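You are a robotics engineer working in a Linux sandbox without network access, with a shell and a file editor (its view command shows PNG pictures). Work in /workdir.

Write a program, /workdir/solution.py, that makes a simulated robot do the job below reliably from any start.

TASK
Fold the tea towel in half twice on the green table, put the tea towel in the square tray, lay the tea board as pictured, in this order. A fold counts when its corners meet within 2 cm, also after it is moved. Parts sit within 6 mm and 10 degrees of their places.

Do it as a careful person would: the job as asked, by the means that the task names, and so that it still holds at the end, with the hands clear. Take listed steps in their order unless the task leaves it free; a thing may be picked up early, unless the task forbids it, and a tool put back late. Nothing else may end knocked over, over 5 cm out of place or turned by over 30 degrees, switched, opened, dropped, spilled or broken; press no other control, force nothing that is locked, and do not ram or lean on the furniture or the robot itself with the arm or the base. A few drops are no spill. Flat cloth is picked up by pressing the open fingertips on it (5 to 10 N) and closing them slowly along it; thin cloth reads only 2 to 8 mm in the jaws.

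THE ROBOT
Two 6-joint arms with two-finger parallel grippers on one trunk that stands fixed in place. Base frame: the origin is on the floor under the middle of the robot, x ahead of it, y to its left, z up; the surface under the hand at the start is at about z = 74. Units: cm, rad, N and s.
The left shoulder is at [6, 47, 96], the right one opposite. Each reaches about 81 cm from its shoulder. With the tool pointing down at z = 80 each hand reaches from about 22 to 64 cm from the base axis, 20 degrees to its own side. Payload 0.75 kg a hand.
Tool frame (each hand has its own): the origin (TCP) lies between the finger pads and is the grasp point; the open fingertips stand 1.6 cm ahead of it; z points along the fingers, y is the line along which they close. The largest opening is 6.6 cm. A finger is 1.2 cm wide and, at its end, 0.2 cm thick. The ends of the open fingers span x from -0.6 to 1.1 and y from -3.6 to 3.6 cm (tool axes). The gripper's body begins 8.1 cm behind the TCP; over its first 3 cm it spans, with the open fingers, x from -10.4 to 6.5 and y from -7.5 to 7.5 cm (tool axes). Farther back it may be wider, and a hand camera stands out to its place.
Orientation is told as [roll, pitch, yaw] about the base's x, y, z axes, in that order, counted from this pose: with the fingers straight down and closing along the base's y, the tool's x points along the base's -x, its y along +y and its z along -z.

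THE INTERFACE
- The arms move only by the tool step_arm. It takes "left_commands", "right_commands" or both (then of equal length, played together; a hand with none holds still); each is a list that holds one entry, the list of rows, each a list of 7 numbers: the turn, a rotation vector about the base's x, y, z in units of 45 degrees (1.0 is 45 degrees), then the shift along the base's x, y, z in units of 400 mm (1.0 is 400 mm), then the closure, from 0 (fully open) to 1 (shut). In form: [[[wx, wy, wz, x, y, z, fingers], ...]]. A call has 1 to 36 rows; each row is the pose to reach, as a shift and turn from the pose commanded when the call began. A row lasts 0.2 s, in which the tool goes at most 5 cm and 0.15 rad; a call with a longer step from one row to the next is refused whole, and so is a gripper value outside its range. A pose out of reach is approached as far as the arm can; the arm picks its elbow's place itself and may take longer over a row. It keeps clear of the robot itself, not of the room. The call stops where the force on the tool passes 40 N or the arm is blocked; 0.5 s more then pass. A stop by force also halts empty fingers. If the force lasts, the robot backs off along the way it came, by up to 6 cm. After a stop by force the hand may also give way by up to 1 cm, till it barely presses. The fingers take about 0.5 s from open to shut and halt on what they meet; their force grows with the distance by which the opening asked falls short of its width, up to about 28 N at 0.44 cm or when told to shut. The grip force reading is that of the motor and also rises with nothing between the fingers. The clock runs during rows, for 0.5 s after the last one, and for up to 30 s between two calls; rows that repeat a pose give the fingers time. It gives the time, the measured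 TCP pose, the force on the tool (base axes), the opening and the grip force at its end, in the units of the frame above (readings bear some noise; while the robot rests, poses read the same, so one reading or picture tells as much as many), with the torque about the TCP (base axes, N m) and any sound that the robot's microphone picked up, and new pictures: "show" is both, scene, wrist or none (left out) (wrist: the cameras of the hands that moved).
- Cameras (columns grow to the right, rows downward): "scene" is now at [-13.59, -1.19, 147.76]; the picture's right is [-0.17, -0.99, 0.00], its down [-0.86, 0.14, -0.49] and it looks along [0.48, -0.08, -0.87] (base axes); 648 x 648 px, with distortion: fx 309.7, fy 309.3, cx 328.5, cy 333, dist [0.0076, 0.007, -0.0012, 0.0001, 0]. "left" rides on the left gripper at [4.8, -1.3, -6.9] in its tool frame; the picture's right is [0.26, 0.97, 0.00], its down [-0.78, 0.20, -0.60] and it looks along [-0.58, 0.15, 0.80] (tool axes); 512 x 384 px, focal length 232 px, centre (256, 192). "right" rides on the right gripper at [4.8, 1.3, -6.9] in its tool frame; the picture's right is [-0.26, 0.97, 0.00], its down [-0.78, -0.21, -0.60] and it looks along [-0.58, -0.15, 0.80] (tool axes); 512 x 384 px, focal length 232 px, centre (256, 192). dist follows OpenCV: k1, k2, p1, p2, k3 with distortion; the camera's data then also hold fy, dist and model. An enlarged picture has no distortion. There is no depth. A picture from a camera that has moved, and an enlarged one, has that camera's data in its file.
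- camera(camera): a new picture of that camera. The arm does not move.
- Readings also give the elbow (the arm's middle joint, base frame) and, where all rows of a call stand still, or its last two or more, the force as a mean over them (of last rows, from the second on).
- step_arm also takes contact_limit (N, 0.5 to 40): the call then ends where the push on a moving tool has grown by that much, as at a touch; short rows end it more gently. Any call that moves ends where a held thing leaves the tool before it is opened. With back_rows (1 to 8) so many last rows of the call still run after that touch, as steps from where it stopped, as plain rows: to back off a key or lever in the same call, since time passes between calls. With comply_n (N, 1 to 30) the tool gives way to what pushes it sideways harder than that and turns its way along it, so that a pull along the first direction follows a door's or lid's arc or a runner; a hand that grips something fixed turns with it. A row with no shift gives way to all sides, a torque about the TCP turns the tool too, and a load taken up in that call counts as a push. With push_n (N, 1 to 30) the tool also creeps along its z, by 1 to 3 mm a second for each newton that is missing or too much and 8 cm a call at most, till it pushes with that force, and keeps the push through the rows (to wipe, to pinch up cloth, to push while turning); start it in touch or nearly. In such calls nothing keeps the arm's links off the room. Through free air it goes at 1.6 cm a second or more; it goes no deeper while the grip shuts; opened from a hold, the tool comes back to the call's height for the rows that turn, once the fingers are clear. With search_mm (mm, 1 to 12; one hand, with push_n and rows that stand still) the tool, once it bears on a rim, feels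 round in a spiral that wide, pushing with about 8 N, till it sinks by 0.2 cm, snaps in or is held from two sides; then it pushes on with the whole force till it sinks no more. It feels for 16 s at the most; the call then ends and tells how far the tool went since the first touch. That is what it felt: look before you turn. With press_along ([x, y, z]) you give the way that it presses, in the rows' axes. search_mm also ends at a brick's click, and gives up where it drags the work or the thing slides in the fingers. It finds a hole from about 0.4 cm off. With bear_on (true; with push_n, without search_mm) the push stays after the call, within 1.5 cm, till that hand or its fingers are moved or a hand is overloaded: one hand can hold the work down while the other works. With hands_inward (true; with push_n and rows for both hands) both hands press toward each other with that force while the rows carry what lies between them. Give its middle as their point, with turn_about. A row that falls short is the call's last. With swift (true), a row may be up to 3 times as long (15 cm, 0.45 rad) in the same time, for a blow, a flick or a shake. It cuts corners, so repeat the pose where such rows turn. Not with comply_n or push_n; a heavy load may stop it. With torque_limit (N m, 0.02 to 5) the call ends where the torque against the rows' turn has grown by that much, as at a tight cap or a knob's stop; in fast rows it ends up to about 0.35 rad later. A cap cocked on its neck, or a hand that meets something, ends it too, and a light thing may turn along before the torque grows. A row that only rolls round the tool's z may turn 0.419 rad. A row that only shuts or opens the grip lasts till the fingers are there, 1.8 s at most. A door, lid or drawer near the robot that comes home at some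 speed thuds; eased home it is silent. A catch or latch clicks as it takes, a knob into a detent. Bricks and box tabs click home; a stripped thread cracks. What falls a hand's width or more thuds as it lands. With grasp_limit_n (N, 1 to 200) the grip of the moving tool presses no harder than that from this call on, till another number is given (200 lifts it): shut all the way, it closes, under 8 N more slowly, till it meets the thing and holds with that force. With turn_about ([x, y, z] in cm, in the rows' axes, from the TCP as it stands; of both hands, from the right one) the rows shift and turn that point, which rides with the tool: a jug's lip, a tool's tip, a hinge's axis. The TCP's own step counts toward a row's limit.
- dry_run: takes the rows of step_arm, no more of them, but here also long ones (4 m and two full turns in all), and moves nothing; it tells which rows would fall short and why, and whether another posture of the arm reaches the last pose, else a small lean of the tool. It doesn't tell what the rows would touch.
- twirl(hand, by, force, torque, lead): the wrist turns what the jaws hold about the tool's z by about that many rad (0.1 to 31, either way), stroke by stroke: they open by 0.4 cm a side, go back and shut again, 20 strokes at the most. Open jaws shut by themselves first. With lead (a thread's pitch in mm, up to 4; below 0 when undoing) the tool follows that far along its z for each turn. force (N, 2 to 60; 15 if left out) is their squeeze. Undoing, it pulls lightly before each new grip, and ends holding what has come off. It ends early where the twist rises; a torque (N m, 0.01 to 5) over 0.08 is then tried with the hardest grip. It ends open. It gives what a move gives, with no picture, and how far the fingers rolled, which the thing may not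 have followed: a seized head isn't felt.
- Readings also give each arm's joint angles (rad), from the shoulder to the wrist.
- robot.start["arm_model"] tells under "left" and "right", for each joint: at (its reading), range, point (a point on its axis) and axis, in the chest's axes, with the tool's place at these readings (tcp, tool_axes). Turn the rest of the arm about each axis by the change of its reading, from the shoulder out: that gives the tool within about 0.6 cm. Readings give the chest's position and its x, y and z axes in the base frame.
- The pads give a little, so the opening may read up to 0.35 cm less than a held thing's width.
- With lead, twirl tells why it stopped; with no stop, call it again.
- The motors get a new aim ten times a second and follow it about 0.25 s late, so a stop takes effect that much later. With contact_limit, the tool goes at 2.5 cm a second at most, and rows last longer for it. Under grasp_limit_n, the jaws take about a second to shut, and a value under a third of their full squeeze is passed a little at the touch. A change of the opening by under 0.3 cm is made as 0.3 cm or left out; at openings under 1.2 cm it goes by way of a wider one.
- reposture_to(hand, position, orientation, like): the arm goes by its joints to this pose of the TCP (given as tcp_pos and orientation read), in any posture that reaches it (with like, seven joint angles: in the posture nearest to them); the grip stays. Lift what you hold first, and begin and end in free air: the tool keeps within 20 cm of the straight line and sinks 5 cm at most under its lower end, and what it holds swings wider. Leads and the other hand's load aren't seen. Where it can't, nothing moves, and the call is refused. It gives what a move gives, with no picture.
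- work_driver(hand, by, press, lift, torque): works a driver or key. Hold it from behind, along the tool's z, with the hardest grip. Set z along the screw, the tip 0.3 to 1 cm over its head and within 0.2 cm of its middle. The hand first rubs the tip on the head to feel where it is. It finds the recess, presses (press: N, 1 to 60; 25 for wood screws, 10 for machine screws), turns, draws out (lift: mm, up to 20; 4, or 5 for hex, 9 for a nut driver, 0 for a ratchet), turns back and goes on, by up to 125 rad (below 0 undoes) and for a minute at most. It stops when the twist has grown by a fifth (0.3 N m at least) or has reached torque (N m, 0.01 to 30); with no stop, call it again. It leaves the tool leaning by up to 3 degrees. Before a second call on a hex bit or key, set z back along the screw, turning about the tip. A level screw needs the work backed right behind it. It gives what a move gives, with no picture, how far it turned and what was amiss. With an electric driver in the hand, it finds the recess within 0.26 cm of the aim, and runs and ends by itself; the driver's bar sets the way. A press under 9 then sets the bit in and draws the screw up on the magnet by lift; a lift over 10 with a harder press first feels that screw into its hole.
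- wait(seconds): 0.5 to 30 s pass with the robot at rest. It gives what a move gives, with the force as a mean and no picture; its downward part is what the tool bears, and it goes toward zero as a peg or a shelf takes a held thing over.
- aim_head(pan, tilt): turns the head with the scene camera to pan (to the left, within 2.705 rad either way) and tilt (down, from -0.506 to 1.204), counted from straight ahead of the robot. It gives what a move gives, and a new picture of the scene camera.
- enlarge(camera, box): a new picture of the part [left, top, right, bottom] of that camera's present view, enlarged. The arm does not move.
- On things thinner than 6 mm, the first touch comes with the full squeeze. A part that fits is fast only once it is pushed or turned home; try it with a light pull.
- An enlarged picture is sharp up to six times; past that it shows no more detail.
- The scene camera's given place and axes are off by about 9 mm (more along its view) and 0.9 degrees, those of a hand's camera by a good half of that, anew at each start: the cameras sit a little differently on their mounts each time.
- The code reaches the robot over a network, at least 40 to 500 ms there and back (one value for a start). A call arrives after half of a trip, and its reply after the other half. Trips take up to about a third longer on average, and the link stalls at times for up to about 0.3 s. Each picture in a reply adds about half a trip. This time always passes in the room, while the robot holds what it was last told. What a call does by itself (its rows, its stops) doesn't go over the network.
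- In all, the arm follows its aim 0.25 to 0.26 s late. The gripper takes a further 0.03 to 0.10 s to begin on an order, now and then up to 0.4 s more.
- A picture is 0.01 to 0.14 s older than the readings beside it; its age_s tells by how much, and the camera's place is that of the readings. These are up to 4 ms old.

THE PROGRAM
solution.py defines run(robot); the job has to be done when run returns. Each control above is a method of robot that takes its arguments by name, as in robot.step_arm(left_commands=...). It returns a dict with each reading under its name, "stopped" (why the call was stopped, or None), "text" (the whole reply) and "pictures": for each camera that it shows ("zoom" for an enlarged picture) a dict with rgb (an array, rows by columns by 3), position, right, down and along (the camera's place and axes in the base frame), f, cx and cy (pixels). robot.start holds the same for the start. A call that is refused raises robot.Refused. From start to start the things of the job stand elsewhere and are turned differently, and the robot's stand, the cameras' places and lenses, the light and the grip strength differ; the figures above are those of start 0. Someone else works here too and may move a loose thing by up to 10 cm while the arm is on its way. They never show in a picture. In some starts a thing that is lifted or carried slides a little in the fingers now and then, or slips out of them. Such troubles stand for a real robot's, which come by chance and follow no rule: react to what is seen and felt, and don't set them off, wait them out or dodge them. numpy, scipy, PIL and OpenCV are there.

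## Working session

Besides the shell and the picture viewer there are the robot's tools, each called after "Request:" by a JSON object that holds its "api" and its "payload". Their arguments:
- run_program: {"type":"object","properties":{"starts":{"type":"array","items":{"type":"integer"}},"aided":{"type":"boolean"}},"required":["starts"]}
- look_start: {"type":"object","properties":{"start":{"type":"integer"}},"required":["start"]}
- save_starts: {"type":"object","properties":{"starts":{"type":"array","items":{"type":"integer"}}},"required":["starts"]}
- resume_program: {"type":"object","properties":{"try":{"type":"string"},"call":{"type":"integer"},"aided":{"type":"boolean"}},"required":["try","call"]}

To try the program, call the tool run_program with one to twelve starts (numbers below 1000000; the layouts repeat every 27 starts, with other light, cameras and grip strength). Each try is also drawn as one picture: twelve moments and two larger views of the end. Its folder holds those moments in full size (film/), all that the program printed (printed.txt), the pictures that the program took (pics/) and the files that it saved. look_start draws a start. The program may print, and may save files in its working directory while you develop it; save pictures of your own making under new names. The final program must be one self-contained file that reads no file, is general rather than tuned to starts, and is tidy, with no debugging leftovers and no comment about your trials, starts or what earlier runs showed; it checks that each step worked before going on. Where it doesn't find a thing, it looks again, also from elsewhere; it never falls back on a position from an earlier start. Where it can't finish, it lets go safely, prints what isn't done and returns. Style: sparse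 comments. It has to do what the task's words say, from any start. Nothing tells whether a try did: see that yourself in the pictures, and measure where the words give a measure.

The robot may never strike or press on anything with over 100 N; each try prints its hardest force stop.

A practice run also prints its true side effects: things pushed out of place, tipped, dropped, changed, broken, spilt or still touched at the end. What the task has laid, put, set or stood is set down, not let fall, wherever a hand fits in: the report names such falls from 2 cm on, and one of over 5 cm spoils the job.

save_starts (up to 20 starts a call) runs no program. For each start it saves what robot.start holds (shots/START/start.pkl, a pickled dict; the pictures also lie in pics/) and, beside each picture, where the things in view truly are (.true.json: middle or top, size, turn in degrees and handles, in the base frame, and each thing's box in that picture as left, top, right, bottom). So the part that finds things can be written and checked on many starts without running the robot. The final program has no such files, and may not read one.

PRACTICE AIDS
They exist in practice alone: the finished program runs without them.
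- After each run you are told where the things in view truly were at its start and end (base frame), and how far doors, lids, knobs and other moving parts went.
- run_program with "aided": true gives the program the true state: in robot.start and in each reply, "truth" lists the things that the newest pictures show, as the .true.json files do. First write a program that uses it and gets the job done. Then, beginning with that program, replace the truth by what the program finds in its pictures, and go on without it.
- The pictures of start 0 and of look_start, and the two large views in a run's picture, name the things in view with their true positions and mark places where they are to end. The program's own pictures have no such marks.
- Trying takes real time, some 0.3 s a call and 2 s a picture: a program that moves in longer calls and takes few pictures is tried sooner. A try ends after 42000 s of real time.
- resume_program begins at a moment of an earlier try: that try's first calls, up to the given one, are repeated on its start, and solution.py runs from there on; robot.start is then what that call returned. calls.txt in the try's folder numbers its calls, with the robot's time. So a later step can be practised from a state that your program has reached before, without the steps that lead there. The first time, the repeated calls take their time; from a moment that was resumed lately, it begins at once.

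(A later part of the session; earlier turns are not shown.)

```bash
cd /workdir && cat src/c_things.py src/d_scene.py; sed -n 1,60p src/b_board.py
```

```text
# ---------------------------------------------------------------- finding the tea things

@dataclass(frozen=True)
class Kind:
    name: str
    count: int
    outline: tuple  # as (radius, height)
    rims: tuple     # circular edges, as (radius, height)
    face: str       # the tone inside the first rim
    grip: float     # height at which the fingers hold it
    depth: float    # how far the fingertips go past that
    width: float    # between the fingers there
    sink: float     # how deep it sits in its place

    @property
    def radius(self):
        return max(radius for radius, _ in self.outline)

    @property
    def height(self):
        return self.outline[-1][1]

    @property
    def span(self):
        return 6.6 if self is POT else self.radius

    def jaws(self, clearance=1.2):
        """The opening that leaves the fingers clear of it; the pot is held from inside its mouth."""
        return 0.6 if self is POT else min(JAW, self.width + 2 * clearance)


STAND = Kind("cup stand", 3, ((2.85, 0), (2.85, 1.15)), ((2.85, 1.15), (1.83, 1.15)), "clay",
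             grip=0.85, depth=0.4, width=5.7, sink=0.3)
CUP = Kind("cup", 3, ((1.55, 0), (2.45, 1.5), (2.7, 4.0)), ((2.7, 4.0), (2.42, 4.0)), "white",
           grip=3.6, depth=1.4, width=5.4, sink=0.4)
POT = Kind("pot", 1, ((2.5, 0), (3.25, 1.2), (3.4, 2.5), (3.15, 3.6), (2.35, 5.6)), ((2.05, 5.6),), "dark clay",
           grip=5.6, depth=1.3, width=2.2, sink=0.3)
INFUSER = Kind("infuser", 1, ((1.75, 0), (2.4, 3.55)), ((2.4, 3.55), (1.54, 3.55)), "steel",
               grip=3.45, depth=0.8, width=4.8, sink=3.35)
LID = Kind("lid", 1, ((1.4, 0), (2.5, 0.5), (2.5, 0.7), (0.7, 3.0)), ((2.5, 0.7),), "clay",
           grip=2.4, depth=0.65, width=1.4, sink=0.5)
KINDS = (POT, CUP, INFUSER, STAND, LID)
# The centre lines of the pot's handle and spout, as (distance from the axis toward the handle, height, radius).
POT_LIMBS = (np.array([[3.0, 4.35, 0.4], [4.1, 4.55, 0.4], [5.1, 4.75, 0.4], [5.9, 4.3, 0.4], [6.15, 3.3, 0.4],
                       [5.9, 2.4, 0.4], [5.1, 1.95, 0.4], [3.4, 1.65, 0.4]]),
             np.array([[-3.4, 2.7, 0.8], [-4.6, 3.2, 0.65], [-5.2, 4.2, 0.45], [-5.55, 5.0, 0.35]]))
CIRCLE = heading(np.linspace(0, 2 * np.pi, 72, endpoint=False))


@dataclass(eq=False)
class Thing:
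    kind: Kind
    foot: np.ndarray
    yaw: float = 0.0
    proof: float = 0.0


def fill_hull(mask, pixels, value=1):
    hull = cv2.convexHull(np.round(np.reshape(pixels, (-1, 2))).astype(np.int32))
    cv2.fillConvexPoly(mask, hull, value)
    return mask


def silhouette(view, thing):
    mask = np.zeros(view.rgb.shape[:2], np.uint8)
    fill_hull(mask, view.project(thing.foot + np.vstack([at(r * CIRCLE, z) for r, z in thing.kind.outline])))
    for limb in POT_LIMBS if thing.kind is POT else ():
        points = thing.foot + at(limb[:, :1] * heading(thing.yaw), limb[:, 1])
        discs = view.project(points)[:, None] + (limb[:, 2] * view.pixels_per_cm(points))[:, None, None] * CIRCLE
        for k in range(len(limb) - 1):
            fill_hull(mask, discs[k:k + 2])
    return mask


def fit_rims(view, kind, guess, reach):
    """The foot near a guess at which a kind's rims show best, and the share of them that shows."""
    step, n = 0.04, int(reach / 0.04)
    half = n + int(kind.rims[0][0] / step) + 3
    grid = Grid(guess[:2] - half * step, guess[:2] + (half + 0.5) * step, step)
    pixel = 1 / step / view.pixels_per_cm(guess)
    blur = max(0.7, 0.6 * pixel)
    plane = cv2.GaussianBlur(grid.rectify(view, view.levels, guess[2] + kind.rims[0][1]), (0, 0), blur)
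    dx, dy = (slope * np.float32(np.hypot(blur, 1.2 * pixel)) for slope in np.gradient(plane, axis=(0, 1)))
    xx, xy, yy = (dx * dx).sum(-1), (dx * dy).sum(-1), (dy * dy).sum(-1)
    votes = []
    for radius, _ in kind.rims:
        for c, s in CIRCLE.tolist():
            i, j = round(half - n + radius * c / step), round(half - n + radius * s / step)
            window = np.s_[i:i + 2 * n + 1, j:j + 2 * n + 1]
            across = np.abs(c * c * xx[window] + 2 * c * s * xy[window] + s * s * yy[window])
            edge = np.maximum(np.sqrt(across) - 2 * np.sqrt(np.abs(xx[window] + yy[window] - across)), 0)
            votes.append(edge / (edge + 0.08))
    score = cv2.GaussianBlur(np.mean(votes, 0), (0, 0), 1.0)
    i, j = np.unravel_index(np.argmax(score), score.shape)
    return guess + [(i - n) * step, (j - n) * step, 0], np.mean(np.array(votes)[:, i, j] > 0.25)


def pot_yaw(view, foot):
    pixel, pad = view.project(foot + 3 * UP), 9 * view.pixels_per_cm(foot)
    (left, top), (right, bottom) = np.maximum(pixel - pad, 0).astype(int), (pixel + pad).astype(int)
    part = View(view.rgb[top:bottom, left:right], view.f, view.centre - [left, top], view.position, view.axes)
    red, light, blue = np.moveaxis(view.levels[top:bottom, left:right], -1, 0)
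    worth = np.clip((red + blue - 2 * light - 0.22) / 0.15, -1, 1) * (red - light > 0.2) - (red - light < 0.1)

    def best(yaws):
        return max(yaws, key=lambda yaw: (worth * silhouette(part, Thing(POT, foot, yaw))).sum())

    return best(best(np.radians(np.arange(0, 360, 5))) + np.radians(np.arange(-4, 5)))


def find(view, kind, low, high, floor):
    """Things of a kind that stand at a height within a box, the best shown first."""
    grid = Grid(np.subtract(low, 4), np.add(high, 4), 0.2)
    edge, height = kind.rims[0]
    face = grid.rectify(view, view.tones[kind.face], floor + height)
    match = grid.ring_mean(face, 0, edge - 0.25) - 0.65 * grid.ring_mean(face, edge + 0.3, edge + 1.0)
    match = cv2.GaussianBlur(match, (0, 0), 1.5) * np.all((grid.xy >= low) & (grid.xy <= high), -1)
    found = []
    for _ in range(15):
        if match.max() < 0.4:
            break
        guess = at(grid.peak(match), floor)
        match[norm(grid.xy - guess[:2]) < 3.0] = 0
        foot, proof = fit_rims(view, kind, guess, 0.8)
        if proof > 0.4:
            found.append(Thing(kind, foot, pot_yaw(view, foot) if kind is POT else 0.0, proof))
    return sorted(found, key=lambda thing: -thing.proof)


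# ---------------------------------------------------------------- what stands where

TRAY_SIZE = np.array([21.5, 21.5])
TRAY_FLOOR, TRAY_RIM, BOARD_RIM = TABLE + 0.5, TABLE + 3.0, TABLE + 2.2
SQUARE = np.array([[1.0, 1.0], [-1.0, 1.0], [-1.0, -1.0], [1.0, -1.0]]) / 2
FOLDING_SIZE = np.array([36.0, 33.0])
MAP = Grid(*WORK_AREA, 0.4)
OWN_BODY = 82.3 * (MAP.xy[..., 0] < 18.3)


def within(place, size, xy):
    return np.all(np.abs((xy[..., :2] - place[:2]) @ rz(place[2])[:2, :2]) <= size / 2, -1)


def enclosing_box(points):
    """Place (x, y, yaw) and size of the least rectangle round some points, with its shorter side first."""
    centre, size, degrees = cv2.minAreaRect(np.float32(points))
    return np.append(centre, np.radians(degrees + 90 * (size[0] > size[1]))), np.sort(size)


def wooden_box(view, size):
    grid = Grid(*WORK_AREA, 0.15)
    wood = grown(shrunk(grid.rectify(view, view.tones["wood"], TABLE + 1.3) > 0.5, 1), 1)
    broad = grown(shrunk(ndimage.binary_fill_holes(grown(wood, 3)), 17), 22)
    for part in (wood & broad, wood):
        labels, _ = ndimage.label(grown(part, 3))
        for label in np.flatnonzero(np.bincount(labels[part]) * grid.step ** 2 > 100):
            place, sides = enclosing_box(grid.outline(part & (labels == label)))
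            if np.all((sides > size - 1.5) & (sides < size + 3.5)):
                return place
    return None


def towel_patch(view, grid, others, ground, z):
    """The cells that the towel covers: its checks, and the white between them."""
    cloth, blue, navy, lit = (ground & (grid.rectify(view, view.tones[tone] * ~others, z) > 0.5)
                              for tone in ("cloth", "blue", "navy", "lit"))
    checked = np.min([grid.ring_mean(mask, 0, 4.5) for mask in (navy, blue & ~navy & lit, cloth & ~blue)], 0)
    if checked.max() < 0.07:
        return np.zeros(grid.shape, bool)
    speck = 0.25 / grid.step
    near = grid.distance_to(grown(shrunk(blue, speck), speck)) < 2.2
    labels, _ = ndimage.label(near & shrunk(grown(cloth, speck), speck))
    totals = np.bincount(labels[checked > checked.max() / 2])
    return ndimage.binary_fill_holes(labels == 1 + np.argmax(totals[1:]))


class Scene:
    """The board, the tray, the tea things, the towel and whatever else is in the way, as last seen."""

    def __init__(self, rig, board, view):
        self.rig, self.board, self.tray = rig, board, None
        self.board_box = wooden_box(view, BOARD_SIZE)
        self.loose, self.laid = [], []
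        self.study(view)

    def survey(self):
        self.rig.park()
        self.study(self.rig.calibrated("scene", self.rig.raw_panorama()))

    def study(self, view):
        self.view = view
        self.follow_board(wooden_box(view, BOARD_SIZE))
        tray = wooden_box(view, TRAY_SIZE)
        self.tray = self.tray if tray is None else tray
        if self.tray is None:
            raise Trouble("the tray is not in sight")
        self.loose = []
        known = self.spot(view, *WORK_AREA)
        self.ground = self.table_top(view)
        self.towel = towel_patch(view, MAP, known, self.ground, TABLE + 0.3)
        for place, size, top in ((self.board, BOARD_SIZE, BOARD_RIM), (self.tray, TRAY_SIZE, TRAY_RIM)):
            box = on_board(place, SQUARE * (size + 0.6))
            known |= fill_hull(np.zeros(known.shape, np.uint8), view.project(np.r_[at(box, TABLE), at(box, top)])) > 0
        self.map_clutter(view, known)

    def follow_board(self, box):
        if box is None or self.board_box is None:
            return
        turned = wrap(2 * (box[2] - self.board_box[2])) / 2
        if norm(box[:2] - self.board_box[:2]) > 0.4 or abs(turned) > 0.03:
            motion = np.append(box[:2], turned)
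            for thing in self.laid:
                thing.foot = on_board(motion, thing.foot - at(self.board_box, 0.0))
                thing.yaw += turned
            self.board = np.append(on_board(motion, self.board[:2] - self.board_box[:2]), self.board[2] + turned)
            self.board_box = box

    def missing(self, kind):
        return kind.count - sum(thing.kind is kind for thing in self.loose + self.laid)

    def pixels_of_things(self, view):
        pixels = np.zeros(view.rgb.shape[:2], bool)
        for thing in self.laid + self.loose:
            pixels |= silhouette(view, thing) > 0
        return pixels

    def spot(self, view, low, high):
        """Add the things that a view shows and that are not known yet; gives the pixels of all known ones."""
        known = self.pixels_of_things(view)
        found = [thing for kind in KINDS if self.missing(kind) for thing in find(view, kind, low, high, TABLE)]
        for thing in found:
            thing.proof -= 0.15 * (thing.kind is LID)
        for thing in sorted(found, key=lambda thing: -thing.proof):
            pixels = silhouette(view, thing) > 0
            if thing.proof > 0.6 and self.missing(thing.kind) and known[pixels].mean() < 0.5:
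                rim = thing.kind.rims[0][1]
                raised = at(view.on_plane(view.project(thing.foot + rim * UP), DECK + rim), DECK)
                if within(self.board, BOARD_SIZE, raised):
                    thing.foot = raised
                self.loose.append(thing)
                known |= pixels
        return grown(known, 3)

    def table_top(self, view):
        green = shrunk(MAP.rectify(view, view.tones["green"] * view.tones["lit"], TABLE) > 0.5, 2)
        labels, _ = ndimage.label(green)
        green &= np.bincount(labels[green], minlength=labels.max() + 1)[labels] > 300
        top = np.argwhere(grown(green, 2) | within(self.board, BOARD_SIZE, MAP.xy))[:, ::-1]
        return fill_hull(np.zeros(MAP.shape, np.uint8), top) > 0

    def front_edge(self, y):
        column = MAP.index([0, y])[1]
        return MAP.xy[np.argmax(self.ground[:, column]), column, 0]

    def map_clutter(self, view, known):
        """The heights of unknown things, as far as their silhouettes allow."""
        strange = np.float32(grown(shrunk((view.tones["green"] == 0) & ~known, 2), 2))
        column = shrunk(self.ground, 3) & (MAP.rectify(view, view.tones["seen"], TABLE) > 0.5)
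        rise = np.zeros(MAP.shape)
        for height in np.arange(0.3, 16):
            column &= MAP.rectify(view, 1 - strange, TABLE + height) < 0.5
            rise += column
        self.clutter = TABLE + np.where(grown(self.towel, 2), 0, np.where(rise > 15, 30, np.minimum(rise, 8)))

    def floor(self, xy):
        if within(self.board, BOARD_SIZE, xy):
            return DECK
        return TRAY_FLOOR if within(self.tray, TRAY_SIZE, xy) else TABLE

    def heights(self, without=(), towel=4.0):
        heights = TABLE + self.towel * np.minimum(0.5 + MAP.distance_to(~self.towel), towel)
        heights = np.max([heights, self.clutter, OWN_BODY], 0)
        for place, size, rim, floor in ((self.board, BOARD_SIZE, BOARD_RIM, DECK),
                                        (self.tray, TRAY_SIZE, TRAY_RIM, TRAY_FLOOR)):
            level = np.where(within(place, size - 1.8, MAP.xy), floor, rim)
            heights = np.maximum(heights, level * within(place, size, MAP.xy))
        for thing in self.loose + self.laid:
            if thing not in without:
                heights = np.maximum(heights, np.maximum(body_heights(thing), limb_heights(thing)))
        return heights

    def folding_place(self):
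        """The middle of the patch of table that suits both hands best and needs the least clearing."""
        window = tuple(int(side / MAP.step) | 1 for side in FOLDING_SIZE[::-1])
        blocked = (self.heights(self.loose, towel=0) > TABLE) | ~self.ground
        cost = 300 * (1 - cv2.blur(np.float32(~blocked), window, borderType=cv2.BORDER_CONSTANT))
        cost += 0.2 * np.abs(MAP.xy[..., 0] - 44) + 0.1 * np.abs(MAP.xy[..., 1])
        for thing in self.loose:
            cost += 0.5 * within(at(thing.foot, 0.0), FOLDING_SIZE + 2 * thing.kind.span, MAP.xy)
        return MAP.peak(-cv2.GaussianBlur(cost, (0, 0), 1.5))


def body_heights(thing):
    radii, heights = np.array(thing.kind.outline[::-1]).T
    widest = np.argmax(radii) + 1
    distance = norm(MAP.xy - thing.foot[:2])
    return (thing.foot[2] + np.interp(distance, radii[:widest], heights[:widest])) * (distance < radii.max())


def limb_heights(thing):
    limbs = thing.kind is POT and within(np.append(thing.foot[:2], thing.yaw), np.array([13.0, 1.2]), MAP.xy)
    return (thing.foot[2] + 5.3) * limbs * np.ones(MAP.shape)


# ---------------------------------------------------------------- the tea board, also the calibration target

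BOARD_SIZE = np.array([20.0, 30.0])
DECK = TABLE + 1.6
POT_RING = np.array([0.0, 8.8])
STAND_RINGS = np.array([[0.0, -3.0], [4.8, -10.0], [-4.8, -10.0]])


def board_marks():
    """Points and tangents along the board's four rings and four slots, in its own frame."""
    angles = np.linspace(0, 2 * np.pi, 48, endpoint=False)
    points, tangents = [], []
    for centre, radius in [(POT_RING, 3.138)] + [(ring, 3.235) for ring in STAND_RINGS]:
        points.append(at(centre + radius * heading(angles), DECK + 0.13))
        tangents.append(at(heading(angles + np.pi / 2), 0.0))
    for k in range(4):
        points.append(at(np.c_[np.linspace(-6.3, 6.3, 10), np.full(10, 1.4 + k)], DECK + 0.01))
        tangents.append(np.tile([1.0, 0.0, 0.0], (10, 1)))
    return np.vstack(points), np.vstack(tangents)


MARKS, MARK_TANGENTS = board_marks()
ON_RING = np.arange(len(MARKS)) < 4 * 48


def on_board(board, points):
    """From the frame of a thing at (x, y, yaw) to the base frame."""
    points = np.asarray(points, float)
    n = points.shape[-1]
    return points @ rz(board[2])[:n, :n].T + at(board, 0.0)[:n]


def probe_marks(view, board, reach):
    """Find the dark line nearest to each mark: its pixel, its normal, and whether it shows."""
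    rgb = view.rgb.astype(np.float32)
    green = cv2.GaussianBlur(rgb[..., 1], (0, 0), 0.6) + 4
    level = np.log(green)
    wood = ((rgb[..., 0] > 1.2 * rgb[..., 2]) & (rgb[..., 1] > 18) & (rgb[..., 1] > 0.53 * rgb[..., 0]))
    wood = wood.astype(np.float32)
    points = on_board(board, MARKS)
    pixels = view.project(points)
    normals = unit(view.project(on_board(board, MARKS + 0.01 * MARK_TANGENTS)) - pixels)[:, ::-1] * [1, -1]
    scale = view.pixels_per_cm(points)[:, None]
    steps, width = np.linspace(-reach, reach, 81) * scale, 0.3 * scale + 1

    def across(image, offsets):
        return sample(image, pixels[:, None] + offsets[..., None] * normals[:, None])

    ridge = (np.minimum(across(level, steps - width), across(level, steps + width))
             - sum(across(level, steps + k * width / 3) for k in (-1, 0, 1)) / 3)
    ridge *= np.minimum(across(wood, steps - width), across(wood, steps + width))
    found = np.take_along_axis(steps, ridge.argmax(1)[:, None], 1)
    for _ in range(2):
        offsets = found + np.linspace(-1, 1, 21) * width
        profile = across(green, offsets) + 1e-3
        ground = profile[:, :1] + (profile[:, -1:] - profile[:, :1]) * np.linspace(0, 1, 21)
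        dark = np.clip(0.9 - profile / ground, 1e-9, None)
        found = (dark * offsets).sum(1, keepdims=True) / dark.sum(1, keepdims=True)
```

```bash
cd /workdir && sed -n 130,195p src/b_board.py; for d in runs/013_start*; do echo $d; grep -E "FINAL|Trouble|could not" $d/log.txt | cut -c1-120; done; grep -E "observe (pot|lid|infuser)|in_hand (pot|lid|infuser)|carry (pot|lid|inf)" runs/013_start*/log.txt | sed -e 's/runs.013_start//' -e 's/.log.txt//' -e 's/  */ /g' | cut -c1-190 | head -60
```

```text
def adjust(rig, sightings, board):
    """Solve for the errors of both arms and all cameras, and for the board's place."""
    spread = np.r_[ARM_SPREAD, ARM_SPREAD, [0.015] * 3, [1.0] * 3, 5.0, 5.0, 0.3]
    usual = np.r_[ARM_USUAL, ARM_USUAL, np.zeros(9)]
    part = {"left": slice(0, 18), "right": slice(18, 36), "scene": slice(36, 42)}
    jitter = np.diag([0.001] * 3 + [0.03] * 3) ** 2
    weights = [np.linalg.cholesky(np.linalg.inv(cov + jitter)).T for _, _, (_, _, cov) in sightings]

    def misfit(x):
        place, out = board + x[42:], [(x - usual) / spread]
        for (camera, view, (position, axes, _)), weight in zip(sightings, weights):
            p, a = rig.true_camera(camera, view, x[part[camera]])
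            back = rz(-place[2])
            out.append(weight @ np.r_[turn_vector(back @ a @ axes.T), back @ (p - at(place, 0.0)) - position])
        return np.concatenate(out)

    fit = least_squares(misfit, usual, x_scale=spread)
    rig.errors = {hand: fit.x[part[hand]] for hand in HANDS}
    rig.head_errors = fit.x[part["scene"]]
    return board + fit.x[42:], norm(fit.fun[45:].reshape(-1, 6))


def facing(position, target, off_axis, spin):
    """Tool axes that show the hand camera a target at an angle from the fingers."""
    sight = unit(target - position - 7 * UP)
    return turn(sight * spin) @ rz(angle_of(sight)) @ ry(off_axis - np.arccos(-sight[2])) @ FINGERS_DOWN


# Per view: x, y (for the right hand from the board), z, the angle off the fingers, the roll about the line of sight.
CALIBRATION_VIEWS = [
    {"left": (30, 8, 100, 0.25, -0.6), "right": (6, 2, 100, 0.2, -1.0)},
    {"left": (50, 35, 99, 0.4, -1.1), "right": (-19, 6, 96, 0.6, -1.1)},
    {"left": (26, 39, 105, 0.4, 0.5), "right": (-19, 12, 93, 0.2, -0.3)},
    {"left": (51, 6, 102, 0.5, 0.9), "right": (-11, -11, 93, 0.2, 0.7)},
    {"left": (28, 6, 100, 0.6, 1.2), "right": (4, -13, 99, 0.2, 0.8)},
]


def calibrate(rig, panorama):
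    """Look at the board with all cameras from several postures; gives the board's place."""
    board, _ = search_board(panorama, Grid(*WORK_AREA, 0.2), np.radians(np.arange(0, 360, 3)))
    sighting = camera_on_board(panorama, board)
    if sighting is None:
        raise Trouble("the tea board is not in sight")
    sightings = [("scene", panorama, sighting)]
    for views in CALIBRATION_VIEWS:
        goals = {}
        for hand, (x, y, z, off_axis, spin) in views.items():
            position = at(np.array([x, y]) + (board[:2] if hand == "right" else 0), z)
            goals[hand] = [(position, facing(position, at(board, DECK), off_axis, spin), JAW)]
        rig.move(goals)
        for hand in HANDS:
            known = any(camera == hand for camera, _, _ in sightings)
            view = rig.raw_look(hand, on_board(board, MARKS), 4 if known else 12)
            sighting = camera_on_board(rig.calibrated(hand, view), board)
            if sighting is not None:
                sightings.append((hand, view, sighting))
        board, misfits = adjust(rig, sightings, board)
    while misfits.max() > 8 and len(sightings) > 9:
        sightings.pop(1 + int(np.argmax(misfits[1:])))
        board, misfits = adjust(rig, sightings, board)
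    if misfits.max() > 8 or any(sum(camera == hand for camera, _, _ in sightings) < 4 for hand in HANDS):
        raise Trouble("the views of the tea board do not agree")
    return board
runs/013_start0
FINAL cup stand [ 0.21 -0.07] off 0.22 [75.6, 76.8] tilt 0 yaw 
FINAL celadon cup [ 0.31 -0.08] off 0.32 [76.4, 80.4] tilt 0 yaw 
FINAL cup stand [ 0.18 -0.12] off 0.22 [75.6, 76.8] tilt 0 yaw 
FINAL celadon cup [-0.01  0.01] off 0.01 [76.4, 80.4] tilt 0 yaw 
FINAL cup stand [-0.02 -0.09] off 0.09 [75.6, 76.8] tilt 0 yaw 
FINAL celadon cup [ 0.29 -0.03] off 0.29 [76.4, 80.4] tilt 0 yaw 
FINAL small clay pot [ 0.1  -0.19] off 0.21 [75.6, 81.2] tilt 0 yaw -6.0
FINAL steel infuser [ 0.01 -0.08] off 0.08 [77.8, 81.3] tilt 0 yaw 
FINAL clay lid [ 0.01 -0.08] off 0.08 [80.6, 83.6] tilt 0 yaw 
runs/013_start10
FINAL cup stand [ 0.08 -0.08] off 0.11 [75.6, 76.8] tilt 0 yaw 
FINAL celadon cup [ 0.15 -0.1 ] off 0.18 [76.4, 80.4] tilt 0 yaw 
FINAL cup stand [-0.13  0.18] off 0.22 [75.6, 76.8] tilt 0 yaw 
FINAL celadon cup [0.17 0.02] off 0.17 [76.4, 80.4] tilt 0 yaw 
FINAL cup stand [ 0.15 -0.1 ] off 0.18 [75.6, 76.8] tilt 0 yaw 
FINAL celadon cup [ 0.48 -0.01] off 0.48 [75.8, 81.7] tilt 16 yaw 
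FINAL small clay pot [0.14 0.1 ] off 0.18 [75.6, 81.2] tilt 0 yaw -5.0
FINAL steel infuser [0.15 0.  ] off 0.15 [77.8, 81.3] tilt 0 yaw 
FINAL clay lid [0.15 0.  ] off 0.15 [80.6, 83.6] tilt 0 yaw 
runs/013_start19
FINAL cup stand [0. 0.] off 0.00 [75.6, 76.8] tilt 0 yaw 
FINAL celadon cup [ 0.  -0.1] off 0.10 [76.4, 80.4] tilt 0 yaw 
FINAL cup stand [-0.   0.2] off 0.20 [75.6, 76.8] tilt 0 yaw 
FINAL celadon cup [-0.1  0.2] off 0.22 [76.4, 80.4] tilt 0 yaw 
FINAL cup stand [-0.1  0. ] off 0.10 [75.6, 76.8] tilt 0 yaw 
FINAL celadon cup [-0.2  0. ] off 0.20 [76.4, 80.4] tilt 0 yaw 
FINAL small clay pot [0.3 0.1] off 0.32 [75.6, 81.2] tilt 0 yaw -3.0
FINAL steel infuser [ 0. -0.] off 0.00 [77.8, 81.3] tilt 0 yaw 
FINAL clay lid [-0.1 -0. ] off 0.10 [80.6, 83.6] tilt 0 yaw 
runs/013_start4
    raise Trouble(f"a {kind.name} could not be put in its place")
<run_path>.Trouble: a cup stand could not be put in its place
FINAL cup stand [54.7  7.5] off 55.21 [74.0, 75.2] tilt 0 yaw 
FINAL celadon cup [ 37.27 -11.58] off 39.03 [74.0, 78.0] tilt 0 yaw 
FINAL cup stand [-0.14  0.23] off 0.27 [75.6, 76.8] tilt 0 yaw 
FINAL celadon cup [35.76 -3.42] off 35.92 [74.0, 78.0] tilt 0 yaw 
FINAL cup stand [0.15 0.06] off 0.16 [75.6, 76.8] tilt 0 yaw 
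FINAL celadon cup [33.53 10.06] off 35.00 [74.0, 78.0] tilt 0 yaw 
FINAL small clay pot [ -6.99 -21.01] off 22.14 [74.0, 79.6] tilt 0 yaw 46.0
FINAL steel infuser [-13.83   6.65] off 15.34 [74.0, 77.5] tilt 0 yaw 
FINAL clay lid [  0.9  -10.21] off 10.25 [74.0, 77.0] tilt 0 yaw 
0: #171 observe pot exp [ 75.4 -44.16 74. ] seen-exp [-0.08 0.04 0. ] true-exp [ 0.22 -0.16 0. ] tilt 0 proof 0.72 yaw 5.24 open 0.57
0: #178 in_hand pot exp [ 52.5 -37.53 77.37] seen-exp [-0.04 0.32 0. ] true-exp [ 0.12 -0.09 -0.17] tilt 0 open 2.42
0: #183 observe pot exp [ 52.99 -37.43 75.6 ] seen-exp [ 0.04 -0.04 0. ] true-exp [ 0.23 -0.19 0. ] tilt 0 proof 1.00 yaw 4.78 open 0.57
0:#169-183 t=305.7 rt=573 carry pot[ 75.4 -44.16 74. ]y5.24p1.00 pot[ 52.99 -37.43 75.6 ]y4.79p0.00 <right c3.8 l38 60>60> -> True
0: #189 observe infuser exp [50.36 -0.8 74. ] seen-exp [0.08 0.04 0. ] true-exp [0.06 0.08 0. ] tilt 0 proof 0.93 yaw 0.00 open 6.6
0: #195 in_hand infuser exp [ 52.81 -37.39 83.35] seen-exp [-0.16 0.04 0. ] true-exp [-0.09 -0.03 -0.25] tilt 3 open 4.6
0: #202 observe infuser exp [ 53.03 -37.47 77.85] seen-exp [-0.2 0.04 0. ] true-exp [-0.11 0.05 -0.05] tilt 0 proof 0.94 yaw 0.00 open 6.58
0:#187-202 t=335.8 rt=627 carry infuser[50.36 -0.8 74. ]y0.00p0.92 infuser[ 53.03 -37.47 77.85]y0.00p0.00 <right c1.4 l20 50>10> -> True
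0: #208 observe lid exp [ 65. -36.64 74. ] seen-exp [-0.2 0.24 0. ] true-exp [-0.18 0.12 0. ] tilt 0 proof 1.00 yaw 0.00 open 3.72
0: #214 in_hand lid exp [ 52.43 -37.36 82.78] seen-exp [-0.04 0.12 0. ] true-exp [-0.01 0.04 -0.08] tilt 2 open 1.38
0: #219 observe lid exp [ 53.03 -37.47 80.9 ] seen-exp [-0.12 0.08 0. ] true-exp [-0.01 0.05 -0.3 ] tilt 0 proof 0.93 yaw 0.00 open 3.74
0:#206-219 t=359.7 rt=673 carry lid[ 65. -36.64 74. ]y0.00p0.85 lid[ 53.03 -37.47 80.9 ]y0.00p0.00 <right c1.2 l20 60>10> -> True
10: #195 observe pot exp [ 60.52 -44.76 74. ] seen-exp [0. 0. 0.] true-exp [ 0.15 -0.17 0. ] tilt 0 proof 0.96 yaw 5.31 open 0.63
10: #201 in_hand pot exp [ 39.88 -27.5 78.29] seen-exp [-0.08 0. 0. ] true-exp [ 0.19 0.07 -0.19] tilt 1 open 2.24
10: #206 observe pot exp [ 39.77 -27.23 75.6 ] seen-exp [-0.04 0.08 0. ] true-exp [0.19 0.1 0. ] tilt 0 proof 0.96 yaw 6.23 open 0.56
10:#193-206 t=376.2 rt=683 carry pot[ 60.52 -44.76 74. ]y5.32p1.00 pot[ 39.77 -27.23 75.6 ]y-0.02p0.00 <right c0.1 l0 40>40> -> True
10: #212 observe infuser exp [ 68.08 -18.28 74. ] seen-exp [0. 0. 0.] true-exp [-0.01 -0.05 0. ] tilt 0 proof 0.98 yaw 0.00 open 6.57
10: #218 in_hand infuser exp [ 39.73 -27.28 83.09] seen-exp [-0.08 -0.36 0. ] true-exp [-0.06 -0.05 -0.19] tilt 1 open 4.69
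10: #225 observe infuser exp [ 39.73 -27.15 77.85] seen-exp [-0.16 -0.08 0. ] true-exp [-0.17 -0.08 -0.05] tilt 0 proof 0.94 yaw 0.00 open 6.6
10:#210-225 t=411.5 rt=758 carry infuser[ 68.08 -18.28 74. ]y0.00p0.97 infuser[ 39.73 -27.15 77.85]y0.00p0.00 <right c3.5 l38 0>90> -> True
10: #231 observe lid exp [ 57.88 -29. 74. ] seen-exp [-0.12 0.08 0. ] true-exp [-0.21 0.07 0. ] tilt 0 proof 1.00 yaw 0.00 open 3.8
10: #238 in_hand lid exp [ 39.95 -27.19 83.72] seen-exp [-0.12 -0.04 0. ] true-exp [-0.18 -0.14 -0.12] tilt 0 open 1.39
10: #243 observe lid exp [ 39.73 -27.15 80.9 ] seen-exp [ 0. -0.08 0. ] true-exp [-0.07 -0.08 -0.3 ] tilt 0 proof 0.81 yaw 0.00 open 3.8
10:#229-243 t=442.7 rt=819 carry lid[ 57.88 -29. 74. ]y0.00p0.85 lid[ 39.73 -27.15 80.9 ]y0.00p0.00 <right c0.0 l0 20>30> -> True
19: #199 observe pot exp [ 79.72 -44.52 74. ] seen-exp None true-exp [-5.13 1.88 0. ] tilt 0 open 0.63
19:#197-199 t=305.2 rt=578 carry pot[ 79.72 -44.52 74. ]y4.71p1.00 pot[30.8 -6.8 74. ]y6.46p0.00 <right c6.6 l55 110>110> -> False
19: #205 observe pot exp [ 72.76 -41.84 74. ] seen-exp [-0.2 -0.12 0. ] true-exp [ 0.03 -0.1 0. ] tilt 0 proof 1.00 yaw 4.71 open 0.63
19:#203-211 t=328.8 rt=613 carry pot[ 72.76 -41.84 74. ]y4.71p1.00 pot[ 54.79 -44.59 75.6 ]y4.71p0.00 <right c4.0 l38 130>130> -> False
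19: #217 observe pot exp [ 72.44 -41.92 74. ] seen-exp [0.04 0.04 0. ] true-exp [-0.05 -0.02 0. ] tilt 0 proof 0.92 yaw 4.71 open 0.63
19:#215-224 t=354.7 rt=654 carry pot[ 72.44 -41.92 74. ]y4.71p1.00 pot[ 54.79 -44.59 75.6 ]y4.71p0.00 <right c3.7 l38 120>120> -> False
19: #230 observe pot exp [ 66.36 -42.72 74. ] seen-exp [-0.04 0.04 0. ] true-exp [ 0.03 -0.02 0. ] tilt 0 proof 0.72 yaw 4.85 open 0.61
19: #236 in_hand pot exp [ 54.63 -44.66 77.78] seen-exp [0. 0. 0.] true-exp [-0.04 -0.18 -0.08] tilt 1 open 2.1
19: #241 observe pot exp [ 54.79 -44.59 75.6 ] seen-exp [ 0. -0.08 0. ] true-exp [ 0. -0.26 0. ] tilt 0 proof 0.94 yaw 4.69 open 0.63
19:#228-241 t=381.7 rt=707 carry pot[ 66.36 -42.72 74. ]y4.83p1.00 pot[ 54.79 -44.59 75.6 ]y4.71p0.00 <right c1.4 l10 70>70> -> True
19: #247 observe infuser exp [ 67. -14.28 74. ] seen-exp [-0.12 0.04 0. ] true-exp [-0.11 0.14 0. ] tilt 0 proof 0.90 yaw 0.00 open 6.59
19: #257 in_hand infuser exp [ 54.7 -44.59 83.45] seen-exp [ 0.04 -0.04 0. ] true-exp [ 0.1 -0.05 -0.15] tilt 1 open 4.62
19: #264 observe infuser exp [ 54.79 -44.67 77.85] seen-exp [0. 0.08 0. ] true-exp [ 0.1 0.12 -0.05] tilt 0 proof 0.98 yaw 0.00 open 6.59
19:#245-264 t=412.9 rt=776 carry infuser[ 67. -14.28 74. ]y0.00p0.87 infuser[ 54.79 -44.67 77.85]y0.00p0.00 <right c2.6 l38 10>320> -> True
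19: #270 observe lid exp [ 30.6 -21.84 74. ] seen-exp [-0.08 0.08 0. ] true-exp [-0.21 -0. 0. ] tilt 0 proof 1.00 yaw 0.00 open 3.8
19: #277 in_hand lid exp [ 54.79 -44.66 83.34] seen-exp [-0.04 0. 0. ] true-exp [-0.1 0.12 -0.04] tilt 0 open 1.36
19: #282 observe lid exp [ 54.79 -44.67 80.9 ] seen-exp [0.04 0.16 0. ] true-exp [ 0. 0.22 -0.3 ] tilt 0 proof 0.89 yaw 0.00 open 3.76
19:#268-282 t=436.7 rt=824 carry lid[ 30.6 -21.84 74. ]y0.00p0.85 lid[ 54.79 -44.67 80.9 ]y0.00p0.00 <right c0.0 l0 50>0> -> True
```

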